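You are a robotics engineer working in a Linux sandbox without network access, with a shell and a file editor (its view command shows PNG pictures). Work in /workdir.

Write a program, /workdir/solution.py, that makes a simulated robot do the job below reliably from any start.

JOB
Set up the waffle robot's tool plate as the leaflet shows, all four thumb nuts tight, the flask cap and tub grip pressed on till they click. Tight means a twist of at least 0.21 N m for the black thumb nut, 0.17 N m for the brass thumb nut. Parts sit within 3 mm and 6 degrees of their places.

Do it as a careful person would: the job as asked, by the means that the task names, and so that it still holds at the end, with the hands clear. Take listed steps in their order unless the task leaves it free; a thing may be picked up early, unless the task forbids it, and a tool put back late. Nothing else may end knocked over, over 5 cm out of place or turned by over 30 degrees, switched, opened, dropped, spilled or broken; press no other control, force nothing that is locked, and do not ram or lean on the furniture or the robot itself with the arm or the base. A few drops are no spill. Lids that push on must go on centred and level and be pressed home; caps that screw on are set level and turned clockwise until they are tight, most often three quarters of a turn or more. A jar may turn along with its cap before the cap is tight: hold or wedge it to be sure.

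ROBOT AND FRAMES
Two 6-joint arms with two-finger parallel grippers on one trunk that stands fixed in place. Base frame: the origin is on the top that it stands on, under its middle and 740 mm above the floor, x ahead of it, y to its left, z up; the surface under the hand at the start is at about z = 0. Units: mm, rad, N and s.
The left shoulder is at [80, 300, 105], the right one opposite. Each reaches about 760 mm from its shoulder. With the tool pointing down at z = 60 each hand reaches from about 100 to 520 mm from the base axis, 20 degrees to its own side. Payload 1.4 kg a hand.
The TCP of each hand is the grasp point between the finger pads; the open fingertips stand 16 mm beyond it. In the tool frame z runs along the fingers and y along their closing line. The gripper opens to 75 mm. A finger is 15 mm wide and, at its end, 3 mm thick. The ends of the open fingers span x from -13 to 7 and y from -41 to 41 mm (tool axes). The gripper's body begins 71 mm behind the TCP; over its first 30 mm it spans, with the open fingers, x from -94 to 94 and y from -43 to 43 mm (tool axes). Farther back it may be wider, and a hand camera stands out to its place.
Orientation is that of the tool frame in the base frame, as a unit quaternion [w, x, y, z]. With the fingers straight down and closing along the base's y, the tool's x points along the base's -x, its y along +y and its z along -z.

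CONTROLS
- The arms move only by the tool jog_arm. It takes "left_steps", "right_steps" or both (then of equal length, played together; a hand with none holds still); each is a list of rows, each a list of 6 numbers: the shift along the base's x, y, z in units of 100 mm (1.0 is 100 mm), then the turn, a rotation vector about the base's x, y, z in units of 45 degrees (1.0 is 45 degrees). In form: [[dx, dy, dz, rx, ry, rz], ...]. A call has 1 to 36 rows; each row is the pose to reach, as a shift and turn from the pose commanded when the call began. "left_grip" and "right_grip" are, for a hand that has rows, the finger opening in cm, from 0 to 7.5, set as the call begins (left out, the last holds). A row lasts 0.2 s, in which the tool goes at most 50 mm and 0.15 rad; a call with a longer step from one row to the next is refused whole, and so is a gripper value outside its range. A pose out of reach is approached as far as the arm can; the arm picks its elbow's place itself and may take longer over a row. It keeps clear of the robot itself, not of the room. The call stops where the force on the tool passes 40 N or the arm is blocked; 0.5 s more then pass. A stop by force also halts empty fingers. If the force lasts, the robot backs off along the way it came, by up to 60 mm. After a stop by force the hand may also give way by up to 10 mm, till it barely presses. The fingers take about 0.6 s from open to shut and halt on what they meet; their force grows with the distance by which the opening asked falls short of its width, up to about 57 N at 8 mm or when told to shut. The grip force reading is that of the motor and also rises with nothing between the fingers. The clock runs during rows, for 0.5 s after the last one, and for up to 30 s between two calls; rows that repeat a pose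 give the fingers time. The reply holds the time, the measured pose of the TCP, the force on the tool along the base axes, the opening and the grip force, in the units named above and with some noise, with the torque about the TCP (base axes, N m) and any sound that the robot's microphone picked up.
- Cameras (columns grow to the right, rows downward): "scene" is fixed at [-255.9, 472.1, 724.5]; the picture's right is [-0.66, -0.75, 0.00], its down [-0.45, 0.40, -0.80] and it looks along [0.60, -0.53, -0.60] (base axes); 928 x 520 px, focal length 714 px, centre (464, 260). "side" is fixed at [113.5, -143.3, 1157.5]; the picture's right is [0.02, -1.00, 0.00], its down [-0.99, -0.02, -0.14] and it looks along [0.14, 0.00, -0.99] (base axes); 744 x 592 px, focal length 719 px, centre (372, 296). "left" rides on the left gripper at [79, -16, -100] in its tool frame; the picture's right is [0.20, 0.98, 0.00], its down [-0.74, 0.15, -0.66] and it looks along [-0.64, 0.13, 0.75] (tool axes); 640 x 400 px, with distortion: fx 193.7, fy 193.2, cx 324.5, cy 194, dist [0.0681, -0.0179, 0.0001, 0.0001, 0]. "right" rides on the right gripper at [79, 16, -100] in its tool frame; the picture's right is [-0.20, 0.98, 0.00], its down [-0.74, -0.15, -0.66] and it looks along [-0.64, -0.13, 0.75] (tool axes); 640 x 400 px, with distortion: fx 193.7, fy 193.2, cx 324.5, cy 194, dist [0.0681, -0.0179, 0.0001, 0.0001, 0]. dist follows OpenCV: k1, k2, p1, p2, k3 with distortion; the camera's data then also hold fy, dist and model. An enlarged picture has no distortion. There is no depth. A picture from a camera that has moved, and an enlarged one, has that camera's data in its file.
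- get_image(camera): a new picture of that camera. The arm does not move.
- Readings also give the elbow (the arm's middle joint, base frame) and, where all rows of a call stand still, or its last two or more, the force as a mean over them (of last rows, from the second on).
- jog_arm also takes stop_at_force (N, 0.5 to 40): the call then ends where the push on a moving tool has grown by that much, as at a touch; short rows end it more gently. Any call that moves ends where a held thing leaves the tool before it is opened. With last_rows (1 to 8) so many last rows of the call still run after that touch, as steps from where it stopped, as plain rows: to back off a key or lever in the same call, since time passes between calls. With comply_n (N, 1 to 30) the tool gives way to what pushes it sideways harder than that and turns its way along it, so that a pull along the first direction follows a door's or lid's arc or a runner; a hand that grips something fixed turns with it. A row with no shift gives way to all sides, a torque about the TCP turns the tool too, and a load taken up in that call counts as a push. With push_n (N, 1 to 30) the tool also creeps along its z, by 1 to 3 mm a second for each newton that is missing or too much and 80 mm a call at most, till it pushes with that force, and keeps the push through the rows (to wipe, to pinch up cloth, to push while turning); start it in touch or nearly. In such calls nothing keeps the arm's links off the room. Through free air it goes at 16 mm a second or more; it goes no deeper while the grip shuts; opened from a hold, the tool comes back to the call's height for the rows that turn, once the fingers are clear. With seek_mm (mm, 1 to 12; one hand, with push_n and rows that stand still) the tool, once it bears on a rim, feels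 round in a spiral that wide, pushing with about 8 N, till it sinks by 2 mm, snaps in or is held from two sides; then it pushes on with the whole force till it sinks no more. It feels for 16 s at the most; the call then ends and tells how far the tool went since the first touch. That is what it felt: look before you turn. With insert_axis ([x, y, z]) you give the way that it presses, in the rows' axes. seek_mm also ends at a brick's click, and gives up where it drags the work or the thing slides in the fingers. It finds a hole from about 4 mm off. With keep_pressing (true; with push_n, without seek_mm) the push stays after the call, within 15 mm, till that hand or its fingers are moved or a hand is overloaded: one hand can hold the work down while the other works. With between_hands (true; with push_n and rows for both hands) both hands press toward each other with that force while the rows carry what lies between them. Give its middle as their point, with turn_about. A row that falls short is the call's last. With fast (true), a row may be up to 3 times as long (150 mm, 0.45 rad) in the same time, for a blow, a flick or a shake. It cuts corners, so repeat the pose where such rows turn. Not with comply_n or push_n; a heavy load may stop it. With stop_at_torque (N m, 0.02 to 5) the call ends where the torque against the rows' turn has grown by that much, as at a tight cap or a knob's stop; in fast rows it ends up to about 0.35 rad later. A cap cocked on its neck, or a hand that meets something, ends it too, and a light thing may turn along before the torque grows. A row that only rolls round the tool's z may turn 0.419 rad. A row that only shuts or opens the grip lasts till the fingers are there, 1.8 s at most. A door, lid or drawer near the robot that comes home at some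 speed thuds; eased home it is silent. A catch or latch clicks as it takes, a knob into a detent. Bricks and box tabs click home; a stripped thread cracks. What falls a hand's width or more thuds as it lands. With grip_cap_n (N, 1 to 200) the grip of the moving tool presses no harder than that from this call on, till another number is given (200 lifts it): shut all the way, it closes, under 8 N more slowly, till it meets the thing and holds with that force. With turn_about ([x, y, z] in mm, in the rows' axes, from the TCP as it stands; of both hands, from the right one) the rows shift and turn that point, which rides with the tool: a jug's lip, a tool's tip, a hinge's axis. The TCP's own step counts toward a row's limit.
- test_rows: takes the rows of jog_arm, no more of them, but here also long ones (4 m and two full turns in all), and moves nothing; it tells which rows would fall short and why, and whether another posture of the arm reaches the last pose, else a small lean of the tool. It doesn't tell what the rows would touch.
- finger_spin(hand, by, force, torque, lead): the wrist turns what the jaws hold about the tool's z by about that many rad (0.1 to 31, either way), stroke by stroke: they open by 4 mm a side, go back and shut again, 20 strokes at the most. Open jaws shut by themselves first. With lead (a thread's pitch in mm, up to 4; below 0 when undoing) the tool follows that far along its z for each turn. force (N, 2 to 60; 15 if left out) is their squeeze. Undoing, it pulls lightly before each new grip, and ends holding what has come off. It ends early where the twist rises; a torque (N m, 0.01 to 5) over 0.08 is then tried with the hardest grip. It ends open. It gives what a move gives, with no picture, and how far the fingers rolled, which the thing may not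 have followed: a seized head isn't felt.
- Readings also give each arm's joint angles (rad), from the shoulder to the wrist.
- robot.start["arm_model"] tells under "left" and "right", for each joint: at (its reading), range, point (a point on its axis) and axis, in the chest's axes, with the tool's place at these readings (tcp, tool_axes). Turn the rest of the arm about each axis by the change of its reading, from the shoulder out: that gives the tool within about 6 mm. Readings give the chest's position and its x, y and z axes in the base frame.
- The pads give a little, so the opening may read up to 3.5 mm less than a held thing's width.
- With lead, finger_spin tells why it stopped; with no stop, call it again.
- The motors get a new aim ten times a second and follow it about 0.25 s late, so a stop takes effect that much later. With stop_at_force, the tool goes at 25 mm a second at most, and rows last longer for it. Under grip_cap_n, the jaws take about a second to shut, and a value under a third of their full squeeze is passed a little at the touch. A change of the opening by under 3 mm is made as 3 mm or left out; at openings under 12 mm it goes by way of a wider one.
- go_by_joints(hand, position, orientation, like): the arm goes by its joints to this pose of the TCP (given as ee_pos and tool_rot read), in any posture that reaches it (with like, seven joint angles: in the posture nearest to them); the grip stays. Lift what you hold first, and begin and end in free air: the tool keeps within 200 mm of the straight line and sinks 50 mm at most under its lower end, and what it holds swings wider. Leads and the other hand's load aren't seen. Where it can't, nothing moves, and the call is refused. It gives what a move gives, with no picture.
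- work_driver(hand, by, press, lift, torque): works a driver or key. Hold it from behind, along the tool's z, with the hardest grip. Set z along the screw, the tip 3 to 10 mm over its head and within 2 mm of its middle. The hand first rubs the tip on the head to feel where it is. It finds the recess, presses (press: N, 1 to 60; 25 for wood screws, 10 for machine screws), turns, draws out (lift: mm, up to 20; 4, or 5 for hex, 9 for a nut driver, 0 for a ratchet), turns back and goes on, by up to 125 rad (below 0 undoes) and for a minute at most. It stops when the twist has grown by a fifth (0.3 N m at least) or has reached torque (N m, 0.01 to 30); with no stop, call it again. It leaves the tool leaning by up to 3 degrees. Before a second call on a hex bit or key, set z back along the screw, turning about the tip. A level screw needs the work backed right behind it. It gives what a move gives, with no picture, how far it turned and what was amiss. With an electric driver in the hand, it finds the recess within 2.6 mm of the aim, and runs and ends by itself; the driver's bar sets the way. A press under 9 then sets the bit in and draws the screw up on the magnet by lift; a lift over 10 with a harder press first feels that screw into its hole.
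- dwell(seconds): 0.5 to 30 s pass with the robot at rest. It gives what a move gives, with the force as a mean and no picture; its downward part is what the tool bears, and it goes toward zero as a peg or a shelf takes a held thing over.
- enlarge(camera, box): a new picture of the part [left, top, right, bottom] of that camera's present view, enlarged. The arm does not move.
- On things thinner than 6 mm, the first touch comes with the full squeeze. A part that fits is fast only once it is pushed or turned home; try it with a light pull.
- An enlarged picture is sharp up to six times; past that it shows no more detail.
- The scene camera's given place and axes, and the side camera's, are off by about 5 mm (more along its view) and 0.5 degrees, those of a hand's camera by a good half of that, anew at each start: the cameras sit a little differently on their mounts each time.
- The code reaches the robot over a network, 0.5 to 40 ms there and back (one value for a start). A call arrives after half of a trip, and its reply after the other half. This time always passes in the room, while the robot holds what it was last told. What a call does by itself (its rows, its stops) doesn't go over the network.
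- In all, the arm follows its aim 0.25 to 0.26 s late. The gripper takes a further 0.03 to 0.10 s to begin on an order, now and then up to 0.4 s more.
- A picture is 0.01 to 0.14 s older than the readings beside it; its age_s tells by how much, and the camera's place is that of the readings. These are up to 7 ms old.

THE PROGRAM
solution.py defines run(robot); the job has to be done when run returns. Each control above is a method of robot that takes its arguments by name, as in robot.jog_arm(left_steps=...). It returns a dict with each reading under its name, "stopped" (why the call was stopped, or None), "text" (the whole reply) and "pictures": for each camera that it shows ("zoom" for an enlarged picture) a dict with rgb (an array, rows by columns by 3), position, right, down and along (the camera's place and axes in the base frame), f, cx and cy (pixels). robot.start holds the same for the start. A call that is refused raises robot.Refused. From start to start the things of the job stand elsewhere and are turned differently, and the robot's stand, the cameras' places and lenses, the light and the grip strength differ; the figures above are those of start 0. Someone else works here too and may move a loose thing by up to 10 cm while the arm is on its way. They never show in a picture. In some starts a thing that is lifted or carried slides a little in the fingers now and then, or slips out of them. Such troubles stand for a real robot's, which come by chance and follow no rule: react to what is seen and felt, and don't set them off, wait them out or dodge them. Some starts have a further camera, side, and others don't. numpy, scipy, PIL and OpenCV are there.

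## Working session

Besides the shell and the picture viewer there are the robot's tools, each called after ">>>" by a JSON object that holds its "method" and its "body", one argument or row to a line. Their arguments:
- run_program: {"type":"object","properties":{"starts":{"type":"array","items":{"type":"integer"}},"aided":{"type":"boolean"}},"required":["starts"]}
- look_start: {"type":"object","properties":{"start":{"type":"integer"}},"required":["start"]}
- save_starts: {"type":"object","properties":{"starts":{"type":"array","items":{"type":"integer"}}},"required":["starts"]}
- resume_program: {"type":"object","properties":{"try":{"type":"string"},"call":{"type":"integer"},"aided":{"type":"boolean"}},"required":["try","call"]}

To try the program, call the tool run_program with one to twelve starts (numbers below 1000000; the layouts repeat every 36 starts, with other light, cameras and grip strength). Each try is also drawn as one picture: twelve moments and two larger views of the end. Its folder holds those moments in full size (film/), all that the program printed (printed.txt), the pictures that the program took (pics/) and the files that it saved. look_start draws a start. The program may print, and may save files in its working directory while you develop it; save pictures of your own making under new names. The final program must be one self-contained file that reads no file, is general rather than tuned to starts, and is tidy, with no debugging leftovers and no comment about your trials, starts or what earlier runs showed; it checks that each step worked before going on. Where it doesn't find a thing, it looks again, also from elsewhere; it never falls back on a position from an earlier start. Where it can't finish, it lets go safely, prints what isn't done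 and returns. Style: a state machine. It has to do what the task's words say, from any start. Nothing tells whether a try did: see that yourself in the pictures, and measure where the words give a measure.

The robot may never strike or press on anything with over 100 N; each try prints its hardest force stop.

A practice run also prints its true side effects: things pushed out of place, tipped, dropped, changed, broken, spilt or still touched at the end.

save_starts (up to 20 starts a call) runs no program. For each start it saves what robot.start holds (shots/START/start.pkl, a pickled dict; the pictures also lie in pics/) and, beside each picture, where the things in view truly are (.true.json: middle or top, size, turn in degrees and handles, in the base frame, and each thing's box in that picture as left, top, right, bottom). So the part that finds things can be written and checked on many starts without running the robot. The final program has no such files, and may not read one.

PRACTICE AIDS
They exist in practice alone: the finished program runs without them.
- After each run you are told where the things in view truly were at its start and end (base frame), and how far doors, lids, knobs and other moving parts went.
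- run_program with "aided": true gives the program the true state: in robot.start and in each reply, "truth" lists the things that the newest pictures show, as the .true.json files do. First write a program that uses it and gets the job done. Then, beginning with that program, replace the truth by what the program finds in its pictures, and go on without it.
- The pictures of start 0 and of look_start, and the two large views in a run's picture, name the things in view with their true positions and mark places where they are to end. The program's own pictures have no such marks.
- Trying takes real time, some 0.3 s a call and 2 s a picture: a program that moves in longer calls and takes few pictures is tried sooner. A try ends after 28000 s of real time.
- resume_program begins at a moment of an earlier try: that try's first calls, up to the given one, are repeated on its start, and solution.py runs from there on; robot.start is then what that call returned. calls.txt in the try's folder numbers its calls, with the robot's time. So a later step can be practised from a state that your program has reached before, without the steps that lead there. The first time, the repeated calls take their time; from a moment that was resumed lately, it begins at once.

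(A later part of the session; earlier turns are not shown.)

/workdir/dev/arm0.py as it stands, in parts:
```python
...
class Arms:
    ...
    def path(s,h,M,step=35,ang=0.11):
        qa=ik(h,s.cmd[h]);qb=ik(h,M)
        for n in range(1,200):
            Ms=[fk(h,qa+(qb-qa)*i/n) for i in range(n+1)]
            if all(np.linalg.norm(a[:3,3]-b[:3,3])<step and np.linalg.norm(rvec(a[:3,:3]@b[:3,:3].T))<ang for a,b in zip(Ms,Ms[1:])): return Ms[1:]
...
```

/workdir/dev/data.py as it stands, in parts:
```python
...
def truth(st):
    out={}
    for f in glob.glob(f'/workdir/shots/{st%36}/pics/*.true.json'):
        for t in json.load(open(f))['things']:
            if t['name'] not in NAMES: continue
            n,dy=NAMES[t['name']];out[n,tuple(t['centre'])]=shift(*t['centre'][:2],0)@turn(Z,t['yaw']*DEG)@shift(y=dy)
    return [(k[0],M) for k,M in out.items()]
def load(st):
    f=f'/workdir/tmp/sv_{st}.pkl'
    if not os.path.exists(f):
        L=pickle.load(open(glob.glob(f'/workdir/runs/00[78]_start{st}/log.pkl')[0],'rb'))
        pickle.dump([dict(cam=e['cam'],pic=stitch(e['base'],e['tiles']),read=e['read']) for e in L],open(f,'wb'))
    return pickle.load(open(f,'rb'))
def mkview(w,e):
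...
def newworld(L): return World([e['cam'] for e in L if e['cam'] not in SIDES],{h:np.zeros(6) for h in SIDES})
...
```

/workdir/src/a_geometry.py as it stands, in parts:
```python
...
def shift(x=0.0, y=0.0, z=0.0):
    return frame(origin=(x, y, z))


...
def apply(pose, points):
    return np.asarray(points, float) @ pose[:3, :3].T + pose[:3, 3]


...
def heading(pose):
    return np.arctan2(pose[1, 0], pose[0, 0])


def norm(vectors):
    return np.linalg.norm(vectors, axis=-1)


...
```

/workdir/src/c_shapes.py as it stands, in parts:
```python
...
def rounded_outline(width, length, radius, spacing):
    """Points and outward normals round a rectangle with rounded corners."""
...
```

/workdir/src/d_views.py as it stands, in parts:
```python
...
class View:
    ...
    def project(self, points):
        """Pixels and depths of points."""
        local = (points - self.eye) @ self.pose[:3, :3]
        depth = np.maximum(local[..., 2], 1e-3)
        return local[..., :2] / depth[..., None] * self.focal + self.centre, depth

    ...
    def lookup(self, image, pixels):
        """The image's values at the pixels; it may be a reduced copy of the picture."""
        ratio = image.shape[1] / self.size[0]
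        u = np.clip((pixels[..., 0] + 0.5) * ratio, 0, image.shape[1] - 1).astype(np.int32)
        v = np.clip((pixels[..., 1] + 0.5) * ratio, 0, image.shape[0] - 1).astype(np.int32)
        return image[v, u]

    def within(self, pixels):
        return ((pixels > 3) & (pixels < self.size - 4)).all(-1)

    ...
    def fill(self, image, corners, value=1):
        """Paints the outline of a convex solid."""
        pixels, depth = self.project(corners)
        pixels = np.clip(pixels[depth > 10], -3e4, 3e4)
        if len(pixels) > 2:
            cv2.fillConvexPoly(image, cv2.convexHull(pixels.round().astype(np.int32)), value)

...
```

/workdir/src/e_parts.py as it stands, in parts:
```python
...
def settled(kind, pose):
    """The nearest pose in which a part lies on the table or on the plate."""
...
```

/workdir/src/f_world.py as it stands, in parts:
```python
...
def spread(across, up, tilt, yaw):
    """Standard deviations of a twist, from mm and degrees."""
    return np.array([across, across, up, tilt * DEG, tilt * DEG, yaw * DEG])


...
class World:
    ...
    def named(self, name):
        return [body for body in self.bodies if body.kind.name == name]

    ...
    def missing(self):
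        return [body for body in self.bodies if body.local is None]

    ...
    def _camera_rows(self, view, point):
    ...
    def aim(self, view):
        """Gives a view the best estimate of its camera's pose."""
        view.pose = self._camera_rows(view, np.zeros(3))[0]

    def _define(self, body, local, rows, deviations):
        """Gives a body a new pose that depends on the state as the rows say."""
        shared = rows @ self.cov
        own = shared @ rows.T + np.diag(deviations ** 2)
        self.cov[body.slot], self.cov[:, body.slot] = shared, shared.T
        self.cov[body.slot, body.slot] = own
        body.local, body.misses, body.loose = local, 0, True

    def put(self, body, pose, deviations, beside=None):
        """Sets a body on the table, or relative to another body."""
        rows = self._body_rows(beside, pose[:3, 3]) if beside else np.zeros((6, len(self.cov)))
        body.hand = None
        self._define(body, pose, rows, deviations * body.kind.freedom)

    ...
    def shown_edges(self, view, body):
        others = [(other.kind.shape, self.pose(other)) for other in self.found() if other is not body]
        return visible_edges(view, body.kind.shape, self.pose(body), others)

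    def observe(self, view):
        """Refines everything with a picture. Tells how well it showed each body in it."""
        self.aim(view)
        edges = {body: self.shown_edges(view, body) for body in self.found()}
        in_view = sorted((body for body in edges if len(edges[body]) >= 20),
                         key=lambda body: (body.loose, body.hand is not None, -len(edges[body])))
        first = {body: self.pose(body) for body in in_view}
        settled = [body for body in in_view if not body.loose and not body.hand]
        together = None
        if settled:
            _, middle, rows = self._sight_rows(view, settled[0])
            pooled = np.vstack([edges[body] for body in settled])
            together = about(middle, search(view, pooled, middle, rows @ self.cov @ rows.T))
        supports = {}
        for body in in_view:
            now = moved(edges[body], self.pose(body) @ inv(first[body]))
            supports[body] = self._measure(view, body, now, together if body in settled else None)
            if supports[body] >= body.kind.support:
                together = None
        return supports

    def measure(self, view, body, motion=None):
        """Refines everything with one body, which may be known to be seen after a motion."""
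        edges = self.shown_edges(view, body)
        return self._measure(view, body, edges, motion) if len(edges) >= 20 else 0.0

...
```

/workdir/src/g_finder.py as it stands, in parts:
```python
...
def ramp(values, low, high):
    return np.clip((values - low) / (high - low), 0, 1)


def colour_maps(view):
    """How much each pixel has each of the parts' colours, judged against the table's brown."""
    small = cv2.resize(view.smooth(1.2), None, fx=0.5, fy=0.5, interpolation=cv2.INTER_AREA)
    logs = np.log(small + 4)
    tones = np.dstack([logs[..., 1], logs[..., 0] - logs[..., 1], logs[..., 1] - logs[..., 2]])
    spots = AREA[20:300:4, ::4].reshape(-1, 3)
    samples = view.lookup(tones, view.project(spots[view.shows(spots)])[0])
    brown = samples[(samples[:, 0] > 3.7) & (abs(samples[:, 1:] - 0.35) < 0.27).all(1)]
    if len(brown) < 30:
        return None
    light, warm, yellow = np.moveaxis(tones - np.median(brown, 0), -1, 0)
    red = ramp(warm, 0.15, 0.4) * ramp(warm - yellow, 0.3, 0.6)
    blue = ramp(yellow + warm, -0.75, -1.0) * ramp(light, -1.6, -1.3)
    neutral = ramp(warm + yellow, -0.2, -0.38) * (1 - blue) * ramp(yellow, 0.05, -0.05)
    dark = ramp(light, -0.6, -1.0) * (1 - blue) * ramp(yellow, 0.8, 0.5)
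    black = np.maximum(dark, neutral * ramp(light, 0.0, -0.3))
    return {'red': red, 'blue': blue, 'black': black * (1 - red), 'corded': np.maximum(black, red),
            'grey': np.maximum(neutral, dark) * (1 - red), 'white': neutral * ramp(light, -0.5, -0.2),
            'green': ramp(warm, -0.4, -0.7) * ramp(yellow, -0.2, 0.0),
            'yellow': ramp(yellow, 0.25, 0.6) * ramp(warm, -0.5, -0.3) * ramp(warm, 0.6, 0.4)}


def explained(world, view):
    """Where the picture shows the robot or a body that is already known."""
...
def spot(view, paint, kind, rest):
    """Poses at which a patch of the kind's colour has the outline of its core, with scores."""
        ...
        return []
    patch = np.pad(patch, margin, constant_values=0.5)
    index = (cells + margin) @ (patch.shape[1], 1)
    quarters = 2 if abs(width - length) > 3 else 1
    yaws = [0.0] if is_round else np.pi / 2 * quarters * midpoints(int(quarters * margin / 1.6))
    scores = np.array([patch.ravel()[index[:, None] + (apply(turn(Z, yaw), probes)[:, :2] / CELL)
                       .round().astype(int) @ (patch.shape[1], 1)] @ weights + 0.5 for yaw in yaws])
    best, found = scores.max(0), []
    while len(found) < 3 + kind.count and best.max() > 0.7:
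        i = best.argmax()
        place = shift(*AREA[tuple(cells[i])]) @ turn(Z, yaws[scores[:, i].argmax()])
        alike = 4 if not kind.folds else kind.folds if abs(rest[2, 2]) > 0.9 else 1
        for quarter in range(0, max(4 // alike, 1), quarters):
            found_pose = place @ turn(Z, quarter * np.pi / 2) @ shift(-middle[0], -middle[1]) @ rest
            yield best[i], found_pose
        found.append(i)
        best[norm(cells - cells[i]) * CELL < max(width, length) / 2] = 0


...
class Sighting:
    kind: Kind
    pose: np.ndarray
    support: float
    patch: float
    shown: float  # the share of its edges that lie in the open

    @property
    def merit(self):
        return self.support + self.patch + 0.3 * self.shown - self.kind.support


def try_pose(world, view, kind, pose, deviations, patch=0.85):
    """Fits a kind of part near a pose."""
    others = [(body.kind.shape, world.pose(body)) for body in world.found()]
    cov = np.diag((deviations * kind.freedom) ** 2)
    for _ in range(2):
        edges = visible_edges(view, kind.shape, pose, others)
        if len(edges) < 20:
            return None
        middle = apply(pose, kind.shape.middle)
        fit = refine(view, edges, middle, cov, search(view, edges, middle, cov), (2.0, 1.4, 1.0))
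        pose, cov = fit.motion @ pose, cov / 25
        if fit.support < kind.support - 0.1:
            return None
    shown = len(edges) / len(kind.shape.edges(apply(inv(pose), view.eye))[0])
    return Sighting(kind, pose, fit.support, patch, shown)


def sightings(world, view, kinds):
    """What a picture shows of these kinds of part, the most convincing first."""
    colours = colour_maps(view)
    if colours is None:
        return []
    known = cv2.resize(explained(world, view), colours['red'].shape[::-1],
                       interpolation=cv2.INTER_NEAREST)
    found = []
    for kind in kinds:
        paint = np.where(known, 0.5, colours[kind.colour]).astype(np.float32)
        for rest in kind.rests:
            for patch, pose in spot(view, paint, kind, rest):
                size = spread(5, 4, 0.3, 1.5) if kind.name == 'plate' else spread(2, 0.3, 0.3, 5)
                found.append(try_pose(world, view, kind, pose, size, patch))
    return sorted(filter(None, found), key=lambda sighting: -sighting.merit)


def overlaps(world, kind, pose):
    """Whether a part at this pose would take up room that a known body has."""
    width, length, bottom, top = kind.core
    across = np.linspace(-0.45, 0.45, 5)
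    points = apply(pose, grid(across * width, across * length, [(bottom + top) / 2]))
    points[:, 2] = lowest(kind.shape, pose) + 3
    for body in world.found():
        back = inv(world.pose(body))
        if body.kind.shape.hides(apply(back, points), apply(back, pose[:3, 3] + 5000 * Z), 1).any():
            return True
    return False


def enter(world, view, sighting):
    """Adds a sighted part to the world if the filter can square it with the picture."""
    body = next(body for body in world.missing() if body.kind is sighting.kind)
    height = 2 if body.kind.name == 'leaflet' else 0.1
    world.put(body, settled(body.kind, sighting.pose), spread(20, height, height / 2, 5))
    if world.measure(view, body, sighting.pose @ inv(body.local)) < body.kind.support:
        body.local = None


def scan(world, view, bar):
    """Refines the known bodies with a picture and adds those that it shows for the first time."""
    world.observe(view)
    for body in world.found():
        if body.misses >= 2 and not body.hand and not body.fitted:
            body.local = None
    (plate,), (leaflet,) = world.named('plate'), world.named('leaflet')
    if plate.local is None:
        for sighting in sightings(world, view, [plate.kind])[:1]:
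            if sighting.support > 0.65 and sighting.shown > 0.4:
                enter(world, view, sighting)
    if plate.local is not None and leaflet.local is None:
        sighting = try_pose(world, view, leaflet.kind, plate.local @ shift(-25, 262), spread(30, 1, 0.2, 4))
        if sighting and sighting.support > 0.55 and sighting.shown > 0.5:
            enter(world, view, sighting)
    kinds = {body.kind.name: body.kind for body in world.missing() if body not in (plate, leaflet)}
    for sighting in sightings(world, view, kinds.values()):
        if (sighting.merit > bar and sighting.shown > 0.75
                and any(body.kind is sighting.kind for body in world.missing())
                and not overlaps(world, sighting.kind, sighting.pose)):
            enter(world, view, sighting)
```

View /workdir/tmp/a.png

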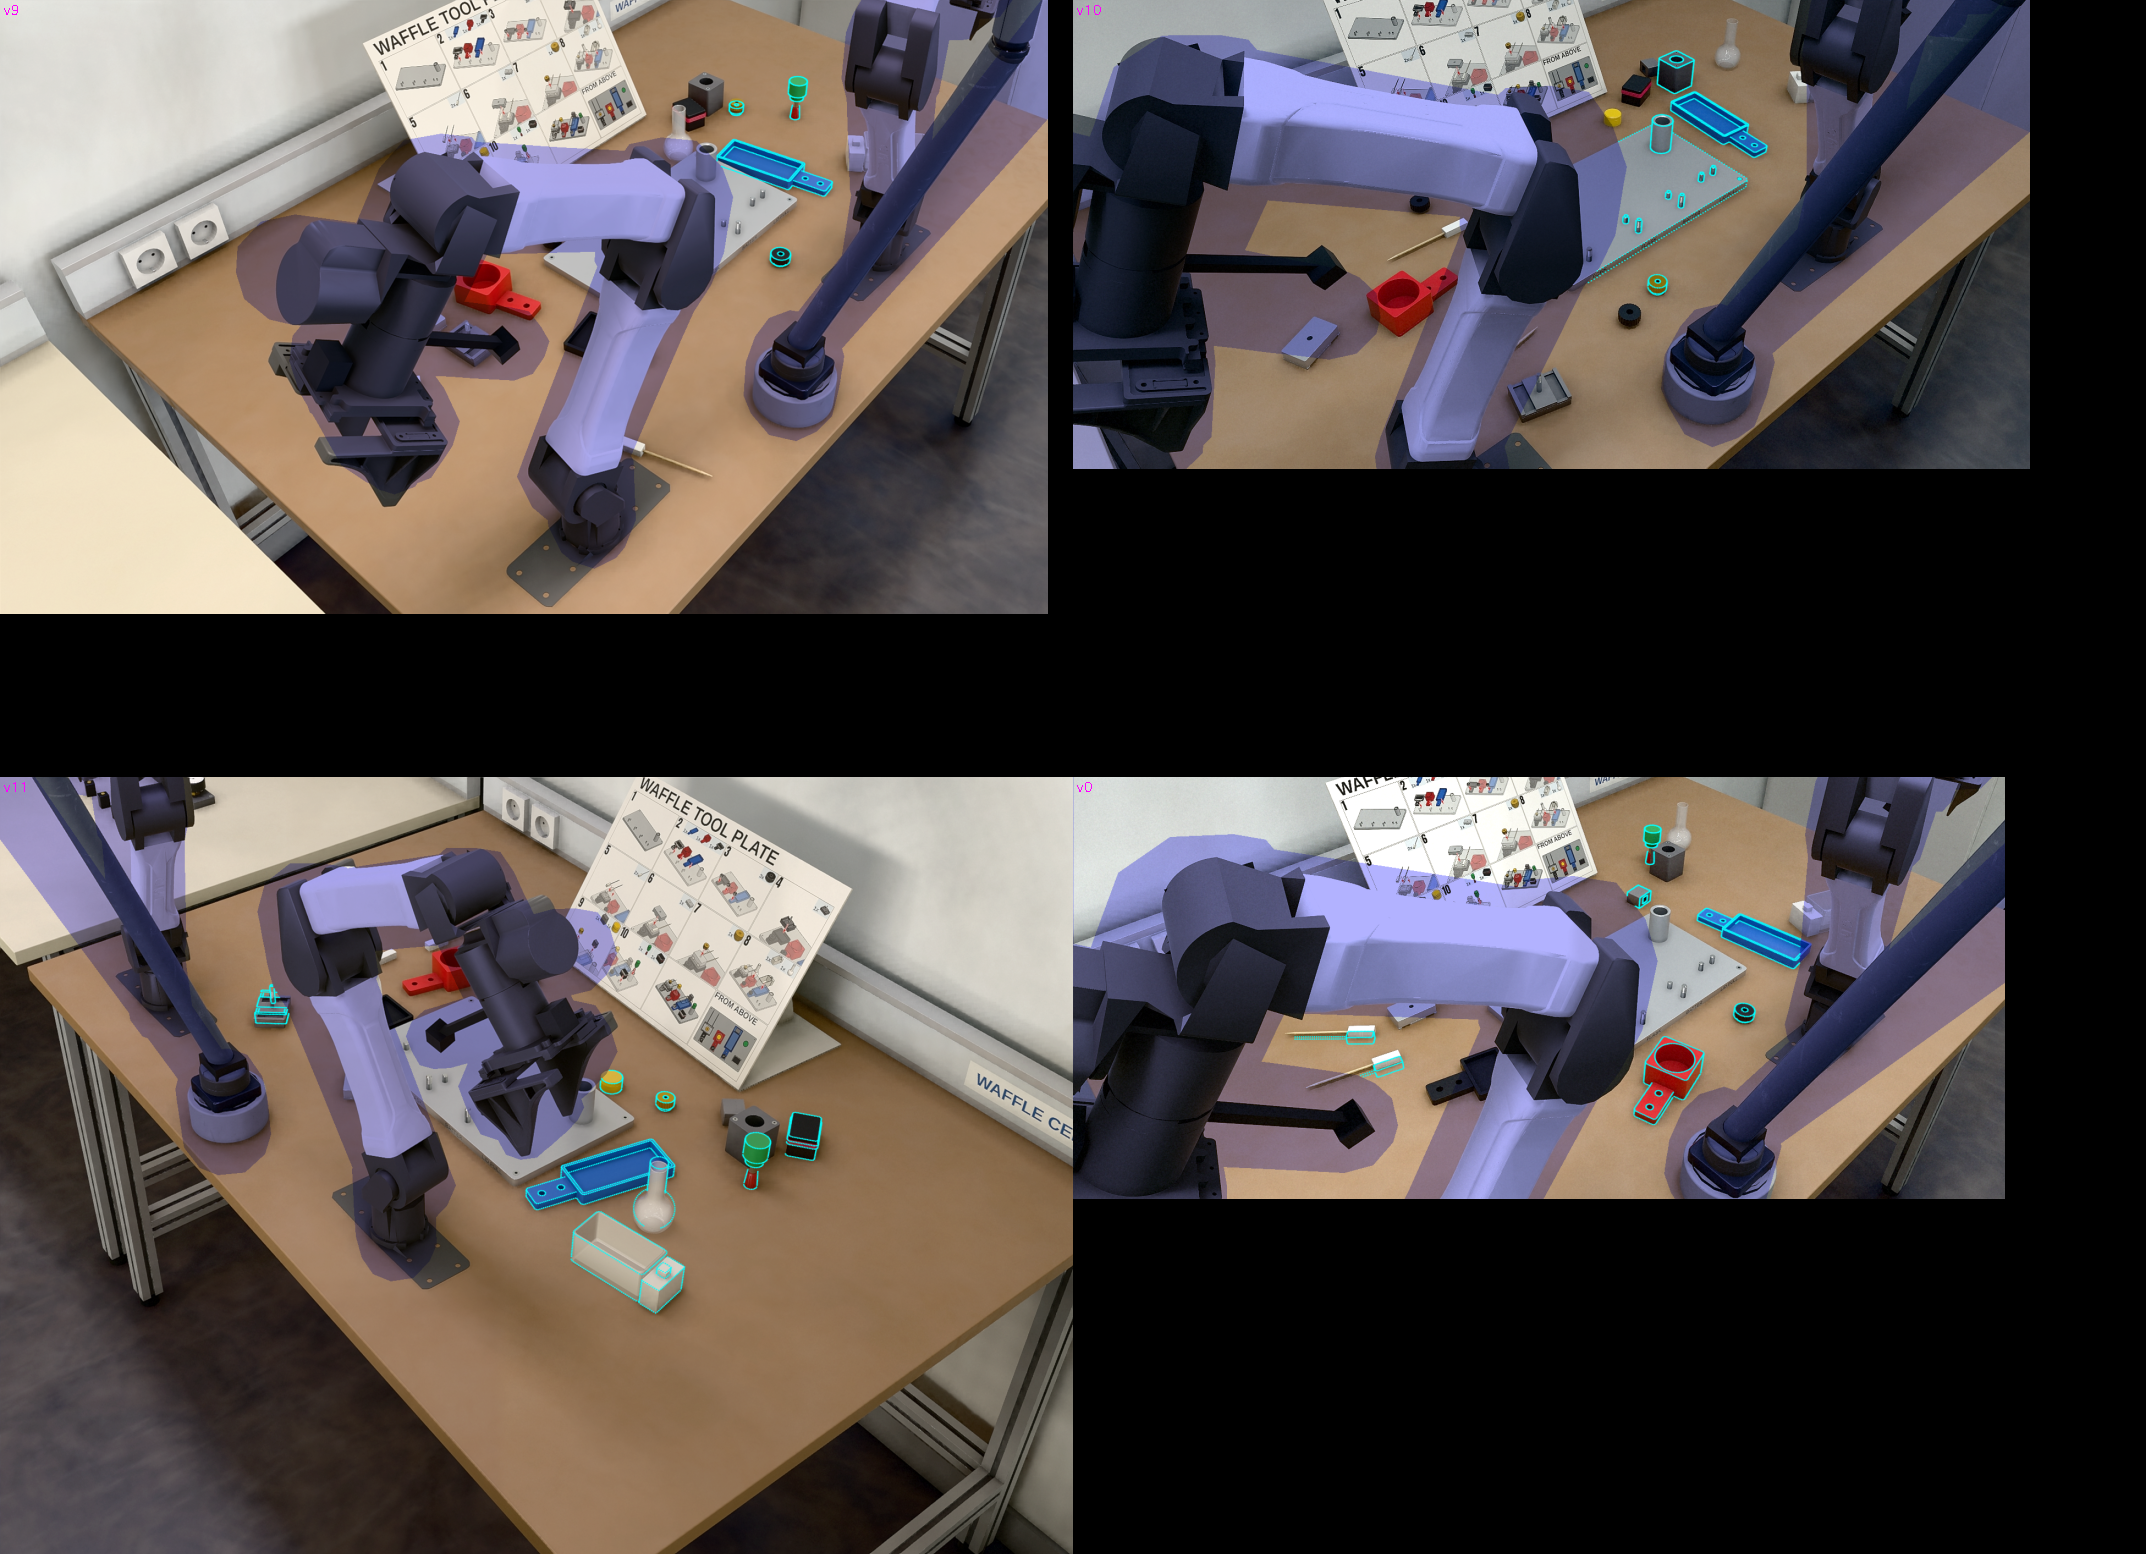

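```bash
cd /workdir; python3 - <<'E'
p='/workdir/src/g_finder.py';s=open(p).read()
s=s.replace("""            'green': ramp(""","""            'brown': ramp(abs(warm) + abs(yellow), 0.4, 0.25) * ramp(light, -1.2, -0.9),
            'green': ramp(""")
s=s.replace("""    while len(found) < 3 + kind.count and best.max() > 0.7:""","""    while len(found) < 4 + kind.count and best.max() > 0.7:""")
s=s.replace("""< max(width, length) / 2] = 0""","""< min(max(width, length) / 2, 40)] = 0""")
s=s.replace("""    pose: np.ndarray
    support: float
    patch""","""    seen: np.ndarray  # its pose in the camera's frame
    support: float
    patch""")
s=s.replace("return Sighting(kind, pose, fit.support, patch, shown)","return Sighting(kind, inv(view.pose) @ pose, fit.support, patch, shown)")
s=s.replace("""    cov = np.diag((deviations * kind.freedom) ** 2)
    for _ in range(2):""","""    cov = np.diag((deviations * kind.freedom) ** 2) + world.table_doubt(view, pose[:3, 3])
    for _ in range(2):""")
a=s.index("def sightings");b=s.index("def overlaps")
s=s[:a]+'''def on_table(view, brown, kind, pose):
    """Whether the table's brown, or what is known to stand on it, surrounds a part."""
    width, length = kind.core[:2]
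    ring = apply(pose, kind.shape.middle * (1, 1, 0)) * (1, 1, 0) + rounded_outline(
        *[np.hypot(width, length) + 30] * 2, np.hypot(width, length) / 2 + 15, 8)[0]
    pixels = view.project(ring)[0]
    return np.where(view.within(pixels), view.lookup(brown, pixels), 0.5).mean() > 0.5


def sightings(world, view, kinds):
    """What a picture shows of these kinds of part, the most convincing first."""
    colours = colour_maps(view)
    if colours is None:
        return []
    known = cv2.resize(explained(world, view), colours['red'].shape[::-1],
                       interpolation=cv2.INTER_NEAREST)
    brown = np.where(known, 0.6, colours['brown'])
    for plate in world.named('plate'):
        if plate.local is not None:
            top = np.zeros_like(view.blocked)
            view.fill(top, apply(plate.local, plate.kind.shape.solids[0]))
            brown = np.maximum(brown, cv2.resize(top, brown.shape[::-1]))
    found = []
    for kind in kinds:
        paint = np.where(known, 0.5, colours[kind.colour]).astype(np.float32)
        size = spread(12, 0.3, 0.1, 3) if kind.name == 'plate' else spread(2, 0.3, 0.3, 5)
        found += [try_pose(world, view, kind, pose, size, patch) for rest in kind.rests
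                  for patch, pose in spot(view, paint, kind, rest) if on_table(view, brown, kind, pose)]
    return sorted(filter(None, found), key=lambda sighting: -sighting.merit)


'''+s[b:]
a=s.index("def enter")
s=s[:a]+'''def enter(world, view, sighting):
    """Adds a sighted part to the world if it has room and the filter can square it with the picture."""
    kind, pose = sighting.kind, view.pose @ sighting.seen
    body = next((body for body in world.missing() if body.kind is kind), None)
    if body is None or not kind.fixed and overlaps(world, kind, settled(kind, pose)):
        return False
    height = 0.1 if kind.core else 4
    world.put(body, settled(kind, pose), spread(30, height, height / 2, 5))
    if world.measure(view, body, pose @ inv(body.local)) < kind.support:
        body.local = None
    return body.local is not None


def scan(world, view, bar):
    """Refines the known bodies with a picture and adds those that it shows for the first time."""
    world.observe(view)
    for body in world.found():
        if body.misses >= 2 and not body.hand and not body.fitted:
            body.local = None
    (plate,), (leaflet,) = world.named('plate'), world.named('leaflet')
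    for _ in range(3):
        count = len(world.missing())
        if plate.local is None:
            for sighting in sightings(world, view, [plate.kind]):
                if sighting.support > 0.8 and sighting.shown > 0.35:
                    enter(world, view, sighting)
        if plate.local is not None and leaflet.local is None:
            behind = plate.local @ shift(-25, 262)
            sighting = try_pose(world, view, leaflet.kind, behind, spread(30, 1, 0.2, 4))
            if sighting and sighting.support > 0.85 and sighting.shown > 0.28:
                enter(world, view, sighting)
        kinds = {body.kind: None for body in world.missing() if body not in (plate, leaflet)}
        for sighting in sightings(world, view, kinds):
            if sighting.merit > bar and sighting.shown > 0.7:
                enter(world, view, sighting)
        if len(world.missing()) == count:
            break
'''
open(p,'w').write(s)
p='/workdir/src/f_world.py';s=open(p).read()
s=s.replace("""    def _define(self""",'''    def table_doubt(self, view, point):
        """How uncertain the table's height and slope at a point are, as a camera sees them."""
        rows = self._camera_rows(view, point)[1] * np.array([0, 0, 1, 1, 1, 0])[:, None]
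        return rows @ self.cov @ rows.T

    def _define(self''')
s=s.replace("edges = {body: self.shown_edges(view, body) for body in self.found()}","edges = {body: self.shown_edges(view, body) for body in self.found() if body.kind.core}")
open(p,'w').write(s)
E
cat > tmp/t2.py <<'E'
import sys; sys.path.insert(0,'/workdir/dev')
from data import *
from g_finder import *
out=[]
for st in map(int,sys.argv[2:]):
    L=load(st);w=newworld(L);vs=[]
    F=[e for e in L if e['cam'] not in SIDES];H={h:[e for e in L if e['cam']==h] for h in SIDES}
    L=F+[H['left'][i] for i in (3,2,1,0)]+[H['right'][i] for i in (1,2,3,0)]
    for e in L: v=mkview(w,e);scan(w,v,1.45);vs.append(v)
    for v in vs: w.aim(v);scan(w,v,1.25) if w.missing() else 0
    print(st,[b.kind.name for b in w.missing()],end=' ',flush=True)
    for b in w.found():
        if b.kind.name in('plate','leaflet'): continue
        M=b.local;b.local=None;c=apply(M,b.kind.shape.middle)
        for i,v in enumerate(vs):
            w.aim(v);S=[s for s in sightings(w,v,[b.kind]) if s.shown>.7 and not overlaps(w,b.kind,settled(b.kind,v.pose@s.seen))]
            d=[norm(apply(v.pose@s.seen,b.kind.shape.middle)-c) for s in S]
            T=[s for s,x in zip(S,d) if x<8];Fa=[s for s,x in zip(S,d) if x>=8]
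            if T: out.append((st,i,b.kind.name,1,T[0].support,T[0].patch,T[0].shown,T[0].merit))
            if Fa: out.append((st,i,b.kind.name,0,Fa[0].support,Fa[0].patch,Fa[0].shown,Fa[0].merit))
        b.local=M
pickle.dump(out,open(sys.argv[1],'wb'))
E
export OMP_NUM_THREADS=1; python3 tmp/t2.py tmp/f1.pkl 0 1 2 3 4 5 6 > tmp/pa.txt 2>&1 & python3 tmp/t2.py tmp/f2.pkl 7 8 9 10 11 12 13 > tmp/pb.txt 2>&1; wait; cat tmp/pa.txt tmp/pb.txt; python3 - <<'E'
import pickle,numpy as np
o=pickle.load(open('/workdir/tmp/f1.pkl','rb'))+pickle.load(open('/workdir/tmp/f2.pkl','rb'))
print()
for k in sorted({x[2] for x in o}):
    T=np.array([x[4:] for x in o if x[2]==k and x[3]]);F=sorted([round(float(x[7]),2) for x in o if x[2]==k and not x[3]])[::-1]
    best=sorted(max(x[7] for x in o if x[2]==k and x[3] and x[0]==s) for s in {x[0] for x in o if x[2]==k and x[3]})
    print(k,len(T),'true sup/patch/merit med',np.median(T,0)[[0,1,3]].round(2),'p10',np.percentile(T[:,3],10).round(2),'worst best',np.round(best[:2],2),'false',F[:4])
E
```

```text
0 [] 1 [] 2 [] 3 [] 4 [] 5 [] 6 ['brush'] 7 [] 8 [] 9 ['plate', 'leaflet'] 10 [] 11 [] 12 [] 13 [] 
body 49 true sup/patch/merit med [0.96 0.97 1.72] p10 1.61 worst best [1.69 1.73] false [1.09, 1.06, 1.03, 0.97]
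brass 57 true sup/patch/merit med [0.93 0.96 1.65] p10 1.55 worst best [1.67 1.72] false [1.79, 1.74, 1.73, 1.71]
brush 45 true sup/patch/merit med [0.94 0.99 1.7 ] p10 1.57 worst best [1.7 1.7] false [1.69, 1.61, 1.54]
cap 80 true sup/patch/merit med [0.98 0.99 1.76] p10 1.66 worst best [1.68 1.78] false [0.99]
clamp 43 true sup/patch/merit med [0.94 0.94 1.65] p10 1.49 worst best [1.59 1.67] false [1.78, 1.77, 1.75, 1.69]
cradle 43 true sup/patch/merit med [0.98 0.96 1.71] p10 1.52 worst best [1.53 1.54] false [1.73, 1.73, 1.72, 1.69]
dock 41 true sup/patch/merit med [0.94 0.93 1.67] p10 1.57 worst best [1.63 1.66] false [1.54, 1.48, 1.46, 1.45]
flask 44 true sup/patch/merit med [0.78 0.84 1.47] p10 1.25 worst best [1.41 1.45] false [1.0, 0.97, 0.96]
grip 54 true sup/patch/merit med [0.93 0.95 1.65] p10 1.5 worst best [1.52 1.57] false [1.76, 1.73, 1.68, 1.63]
holder 62 true sup/patch/merit med [0.99 0.92 1.66] p10 1.6 worst best [1.66 1.66] false [1.57, 1.55, 1.55, 1.54]
nut 195 true sup/patch/merit med [0.93 0.95 1.68] p10 1.51 worst best [1.72 1.74] false [1.75, 1.75, 1.74, 1.74]
pull 55 true sup/patch/merit med [0.8  0.96 1.58] p10 1.43 worst best [1.53 1.58] false [1.2, 1.15, 1.13, 1.12]
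skewer 116 true sup/patch/merit med [0.92 0.99 1.68] p10 1.52 worst best [1.73 1.73] false [1.78, 1.77, 1.77, 1.74]
stand 61 true sup/patch/merit med [0.99 0.95 1.73] p10 1.59 worst best [1.65 1.72] false [1.56, 1.15, 1.06, 1.04]
tub 27 true sup/patch/merit med [0.85 0.86 1.54] p10 1.33 worst best [1.38 1.42] false [1.51, 1.28, 1.2, 1.15]
```

```bash
cd /workdir; python3 - <<'E'
import pickle,numpy as np,collections
o=pickle.load(open('/workdir/tmp/f1.pkl','rb'))+pickle.load(open('/workdir/tmp/f2.pkl','rb'))
d=collections.defaultdict(list)
for x in o:
    if not x[3] and x[7]>1.3: d[x[0]].append('%s%d:%.2f'%(x[2],x[1],x[7]))
for k in d: print(k,*d[k])
E
cat > tmp/t.py <<'E'
import sys; sys.path.insert(0,'/workdir/dev')
from data import *
from g_finder import *
noside=int(sys.argv[1])
for st in map(int,sys.argv[2:]):
    L=load(st);t=time.time()
    F=[e for e in L if e['cam'] not in SIDES];H={h:[e for e in L if e['cam']==h] for h in SIDES}
    L=[e for e in F if not(noside and e['cam']=='side')]+[H['left'][i] for i in (3,2,1,0)]+[H['right'][i] for i in (1,2,3,0)]
    w=newworld(L);tr=truth(st);hist=[]
    def bad():
        B=[b for b in w.found() if not(b.kind.fixed or b.kind.name=='grip')]
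        if len(B)<3: return ''
        T=[min((M for n,M in tr if n==b.kind.name),key=lambda M:norm((M-b.local)[:2,3]),default=b.local) for b in B]
        p=np.array([b.local[0,3]+1j*b.local[1,3] for b in B]);q=np.array([M[0,3]+1j*M[1,3] for M in T]);ok=abs(p-q)<60
        if ok.sum()<2: return 'ALLBAD'
        r=np.vdot(p[ok]-p[ok].mean(),q[ok]-q[ok].mean());e=abs((p-p[ok].mean())*r/abs(r)+q[ok].mean()-q)
        return '(%.1f)'%np.median(e)+''.join('!%s%d'%(b.kind.name,x) for b,x,M in zip(B,e,T) if x>6 or np.cos((heading(M)-heading(b.local))*b.kind.folds)<.98)
    for e in L:
        v=mkview(w,e);scan(w,v,1.45);hist.append('%d%s'%(len(w.missing()),bad()))
    g=w.named('grip')[0].local
    print(st,round(time.time()-t),' '.join(hist),'missing',[b.kind.name for b in w.missing()],'grip',None if g is None else apply(g,(0,0,13.5)).round(),flush=True)
E
export OMP_NUM_THREADS=1; python3 tmp/t.py 0 0 1 2 3 4 5 6 7 8 9 10 11 12 13 > tmp/pa.txt 2>&1 & python3 tmp/t.py 1 0 1 2 3 4 5 6 7 8 9 10 11 12 13 > tmp/pb.txt 2>&1; wait; cat tmp/pa.txt tmp/pb.txt
```

```text
0 cradle1:1.58 cradle7:1.62 holder0:1.44 dock1:1.45 dock2:1.46 dock6:1.48 skewer0:1.43 skewer1:1.45 skewer3:1.38 skewer5:1.38 skewer6:1.38 skewer9:1.38 skewer0:1.34 skewer1:1.32 skewer2:1.40 skewer5:1.31 skewer6:1.37 skewer9:1.40 grip7:1.58
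1 cradle1:1.56 cradle6:1.56 holder0:1.38 holder4:1.39 holder5:1.44 dock0:1.41 dock1:1.41 dock3:1.40 dock5:1.39 nut0:1.75 nut1:1.75 nut2:1.70 nut5:1.47 nut6:1.74 nut7:1.47 nut9:1.61 nut0:1.74 nut1:1.74 nut2:1.71 nut3:1.72 nut5:1.68 nut9:1.52 nut0:1.67 nut1:1.74 nut2:1.64 nut5:1.43 nut6:1.66 nut7:1.67 nut9:1.50 skewer0:1.41 skewer1:1.30 skewer0:1.73 skewer1:1.77 skewer4:1.74 skewer5:1.69 clamp0:1.75 clamp1:1.67 clamp3:1.60 clamp5:1.60 brass0:1.63 brass1:1.79 brass2:1.65 brass5:1.35 brass6:1.74 brass9:1.71 tub7:1.51 brush5:1.54 brush6:1.61
2 cradle0:1.55 cradle1:1.35 cradle8:1.55 cradle9:1.51 holder0:1.44 holder1:1.47 holder2:1.34 holder5:1.49 holder6:1.49 holder9:1.45 dock1:1.39 dock2:1.42 dock5:1.33 dock6:1.41 skewer0:1.30 skewer1:1.42 skewer2:1.33 skewer5:1.33 skewer6:1.44 skewer7:1.32 skewer9:1.41 clamp0:1.64 clamp1:1.78 clamp2:1.65 clamp3:1.69 clamp5:1.59 clamp9:1.66 grip0:1.63 grip1:1.53 grip7:1.57 grip9:1.52
3 cradle0:1.73 cradle1:1.73 cradle7:1.69 holder1:1.54 holder2:1.47 holder5:1.44 holder6:1.57 holder9:1.49 dock1:1.39 dock2:1.39 dock6:1.44 nut5:1.35 skewer0:1.38 skewer1:1.35 skewer3:1.32 skewer1:1.39 skewer2:1.37 skewer3:1.31 skewer5:1.37 skewer6:1.35 grip5:1.40
4 cradle1:1.57 cradle8:1.52 cradle9:1.58 holder1:1.51 holder2:1.48 holder5:1.45 dock0:1.42 dock1:1.41 dock6:1.43 skewer1:1.37 skewer2:1.40 skewer5:1.31 skewer6:1.40 skewer9:1.33 skewer1:1.54 skewer2:1.49 skewer5:1.48 skewer9:1.39
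5 cradle0:1.58 cradle1:1.55 cradle7:1.42 holder0:1.52 holder1:1.34 holder3:1.49 holder5:1.47 holder6:1.47 dock1:1.43 dock2:1.41 skewer0:1.42 skewer1:1.34 skewer5:1.37 skewer6:1.32 skewer1:1.34 brass5:1.50
6 cradle0:1.59 cradle1:1.56 cradle6:1.39 holder0:1.38 holder1:1.46 holder5:1.48 dock1:1.40 dock4:1.41 skewer0:1.40 skewer3:1.30 skewer5:1.30 skewer6:1.36 skewer0:1.36 skewer5:1.31
7 cradle0:1.54 cradle1:1.57 cradle2:1.54 cradle6:1.51 holder0:1.51 holder1:1.39 holder5:1.52 dock0:1.40 dock4:1.45 skewer1:1.40 skewer4:1.40 skewer5:1.33 skewer1:1.32
8 cradle0:1.53 cradle1:1.58 cradle8:1.34 holder0:1.44 holder1:1.46 holder2:1.37 holder5:1.49 holder6:1.49 holder9:1.54 dock1:1.40 dock2:1.38 dock6:1.38 skewer0:1.35 skewer1:1.41 skewer2:1.36 skewer5:1.32 skewer1:1.36 skewer2:1.30
9 stand0:1.56 cradle0:1.62 cradle1:1.58 cradle7:1.39 holder1:1.34 holder2:1.52 holder3:1.55 holder5:1.39 holder6:1.40 dock1:1.43 dock2:1.37 dock6:1.40 nut0:1.68 skewer1:1.41 skewer5:1.41 skewer6:1.31 skewer2:1.36 skewer3:1.33 skewer6:1.31 brass0:1.58 brass1:1.73 brass8:1.67 brass9:1.60 brush0:1.69
10 cradle0:1.56 cradle1:1.53 cradle7:1.54 cradle9:1.58 holder2:1.43 holder5:1.44 dock1:1.33 dock2:1.33 skewer2:1.52 skewer5:1.35 skewer6:1.50 skewer9:1.40
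11 cradle0:1.66 cradle1:1.72 cradle7:1.66 cradle9:1.39 holder1:1.40 holder2:1.47 holder3:1.54 holder5:1.43 holder6:1.42 holder9:1.35 dock1:1.45 dock2:1.37 dock6:1.43 skewer1:1.38 skewer1:1.35 skewer2:1.38 skewer3:1.34 skewer6:1.32 brass5:1.50 grip1:1.48 grip5:1.34 grip8:1.46 grip9:1.60
12 cradle0:1.56 cradle1:1.54 cradle7:1.51 cradle9:1.57 holder0:1.47 holder1:1.32 holder2:1.42 holder3:1.55 holder5:1.48 holder6:1.36 holder9:1.45 dock1:1.43 dock2:1.41 nut5:1.31 skewer1:1.36 skewer3:1.40 skewer3:1.36
13 cradle1:1.60 cradle6:1.60 holder0:1.49 holder1:1.38 holder3:1.42 holder4:1.44 holder5:1.49 dock1:1.54 dock3:1.43 skewer0:1.40 skewer1:1.35 skewer5:1.36 skewer0:1.78 skewer1:1.77 skewer4:1.71 skewer5:1.66 clamp0:1.77 clamp4:1.69 grip0:1.76 grip1:1.44 grip2:1.41 grip3:1.68 grip5:1.73 grip9:1.50
0 22 12(1.3) 1(0.5) 1(0.6) 1(0.6) 1(0.6) 1(0.6) 1(0.5) 1(0.5) 0(0.6) 0(0.6) missing [] grip [ 459. -349.   16.]
1 21 7(2.9)!cap7 1(1.9) 1(2.4)!nut6!nut6 1(2.5)!nut6 1(2.5)!nut6 1(5.2)!nut9!nut12!skewer13!clamp6!brass11!brush6 0(3.4)!skewer11!clamp6!brush8 0(3.1)!nut6!nut6!nut7!skewer11!clamp6!brush9 0(3.1)!nut6!nut6!nut6!skewer10!clamp6!brush9 0(4.1)!nut8!nut6!skewer9!clamp6 missing [] grip [680. -69.  11.]
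2 20 6(1.9)!skewer9!clamp8 0(1.4) 0(1.4)!skewer7 0(1.5)!skewer7 0(1.5)!skewer7 0(2.1)!skewer11 0(1.2) 0(1.1) 0(1.1) 0(1.1)!clamp6 missing [] grip [ 426. -346.   20.]
3 13 11(2.0)!cradle0 0(0.5)!cradle0 0(0.5)!cradle0 0(0.5)!cradle0 0(0.5)!cradle0 0(0.5)!cradle0 0(0.5)!cradle0 0(0.5)!cradle0 0(0.4)!cradle0 0(0.4)!cradle0 missing [] grip [ 502. -324.   11.]
4 12 8(0.5) 1(0.6) 1(0.6) 1(0.7) 1(0.7) 1(0.7) 1(0.6) 1(0.6) 1(0.6) 1(0.5) missing ['tub'] grip [ 537. -336.   11.]
5 16 6(0.5) 2(0.5) 2(0.5) 2(0.5) 2(0.5) 2(0.6) 1(0.5) 1(0.5) 1(0.5) 1(0.5) missing ['tub'] grip [436. -63.  11.]
6 9 3(0.6) 2(0.7) 2(0.7) 2(0.7) 2(0.7) 2(0.7) 2(0.7) 1(0.8) 1(0.8) 1(0.8) missing ['brush'] grip [ 617. -206.   11.]
7 10 5(0.4) 1(0.5) 1(0.6) 1(0.5) 1(0.5) 1(0.5) 1(0.5) 1(0.6) 1(0.6) 1(0.6) missing ['flask'] grip [448. 363.  11.]
8 13 8(1.6) 0(0.7) 0(0.7) 0(0.7) 0(0.7) 0(0.6) 0(0.6) 0(0.6) 0(0.6) 0(0.6) missing [] grip [ 505. -475.   11.]
9 25 16(7.8)!cradle8!brass7!brush11 4(2.1) 3(1.7) 3(1.7) 3(1.6) 3(1.6) 3(1.7) 3(1.9) 3(1.8) 3(1.5)!brass10 missing ['plate', 'leaflet', 'tub'] grip [ 465. -157.   11.]
10 13 16(0.2) 3(0.4) 2(0.4) 2(0.5) 2(0.5) 2(0.5) 2(0.5) 2(0.5) 1(0.6) 1(0.6) missing ['flask'] grip [ 557. -441.   11.]
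11 13 12(0.3)!cradle0 0(0.5)!cradle0 0(0.5)!cradle0 0(0.5)!cradle0 0(0.5)!cradle0 0(0.5)!cradle0 0(0.5)!cradle0 0(0.4)!cradle0 0(0.4)!cradle0 0(0.4)!cradle0 missing [] grip [ 124. -737.   11.]
12 9 4(0.7) 0(0.7) 0(0.6) 0(0.7) 0(0.7) 0(0.7) 0(0.6) 0(0.6) 0(0.6) 0(0.6) missing [] grip [ 442. -276.   11.]
13 14 7(2.1)!skewer6!clamp6 0(1.0) 0(0.9) 0(0.8) 0(0.8) 0(0.8)!skewer9 0(0.8)!skewer9 0(0.9)!skewer9 0(0.9)!skewer9 0(0.9)!skewer9 missing [] grip [459. 276.  17.]
0 24 12(1.3) 7(1.4) 5(1.1) 5(1.1) 4(1.0) 3(0.6) 2(0.5) 1(0.6) 1(0.6) missing ['flask'] grip [ 463. -347.   11.]
1 20 7(2.9)!cap7 5(2.7)!dock6!skewer6 5(1.7)!holder7!cap7 5(1.9)!cap7 5(2.9)!cap10 3(3.7)!holder7!nut7!cap8 2(4.3)!holder9!nut9!nut12!cap7 2(4.3)!holder9!nut9!nut12!cap7 2(4.9)!holder9!nut7!nut11!cap8 missing ['plate', 'leaflet'] grip [680. -77.  12.]
2 19 6(1.9)!skewer9!clamp8 4(2.3)!skewer7 3(2.6)!skewer7!clamp6 3(2.6)!skewer7!clamp6 3(3.0)!skewer12!clamp6 3(2.2) 1(1.7)!skewer6 1(1.6)!skewer6 1(1.5)!clamp7 missing ['brass'] grip [ 426. -346.   21.]
3 14 11(2.0)!cradle0 3(3.1)!cradle0 3(1.4)!cradle1 3(1.5)!cradle1 2(1.3)!cradle1 0(0.7)!cradle0 0(0.5)!cradle0 0(0.5)!cradle0 0(0.5)!cradle0 missing [] grip [ 503. -323.   11.]
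4 12 8(0.5) 3(0.6) 3(0.6) 3(0.6) 3(0.6) 3(0.6) 3(0.5) 1(0.6) 1(0.6) missing ['tub'] grip [ 536. -337.   11.]
5 16 6(0.5) 4(0.5) 2(0.5) 2(0.6) 2(0.5) 1(0.5) 1(0.5) 1(0.5) 1(0.5) missing ['tub'] grip [437. -61.  11.]
6 9 3(0.6) 3(0.7) 3(0.7) 2(0.8) 2(0.8) 2(0.8) 1(0.7) 1(0.7) 1(0.7) missing ['brush'] grip [ 615. -207.   11.]
7 13 5(0.4) 3(0.4) 2(0.4) 1(0.4) 1(0.4) 0(0.5) 0(0.5) 0(0.5) 0(0.5) missing [] grip [449. 362.  11.]
8 15 8(1.6) 6(1.2) 6(1.1) 6(1.1) 6(1.1) 3(1.0) 0(0.7) 0(0.8) 0(0.7) missing [] grip [ 503. -474.   11.]
9 29 16(7.8)!cradle8!brass7!brush11 8(5.0)!nut11!brush18 7(4.3)!nut10!brush18 7(4.0)!nut10!brush17 6(3.2)!nut9!brush16 5(1.7)!cradle11!brass10!brush9 3(0.9)!brass11!brush8 1(1.0)!brass6 1(1.1)!brass11 missing ['flask'] grip [ 468. -158.   11.]
10 17 16(0.2) 7(0.5) 7(0.5) 7(0.5) 6(0.5) 5(0.5) 3(0.6) 1(0.7) 1(0.6) missing ['flask'] grip [ 557. -441.   11.]
11 15 12(0.3)!cradle0 3(0.7)!cradle0 3(0.5)!cradle0 3(0.4)!cradle0 3(0.6)!cradle0 2(0.5)!cradle0 2(0.4)!cradle0 0(0.4)!cradle0 0(0.4)!cradle0 missing [] grip [ 535. -388.   11.]
12 9 4(0.7) 1(0.6) 0(0.7) 0(0.7) 0(0.6) 0(0.6) 0(0.6) 0(0.6) 0(0.6) missing [] grip [ 443. -277.   11.]
13 16 7(2.1)!skewer6!clamp6 4(1.8)!skewer6!clamp6 2(1.4)!skewer6 2(1.0)!skewer6 2(0.9)!skewer12 1(0.9)!skewer12 1(0.9)!skewer12 1(0.9)!skewer12 1(0.9)!skewer12 missing ['tub'] grip [460. 272.  17.]
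```

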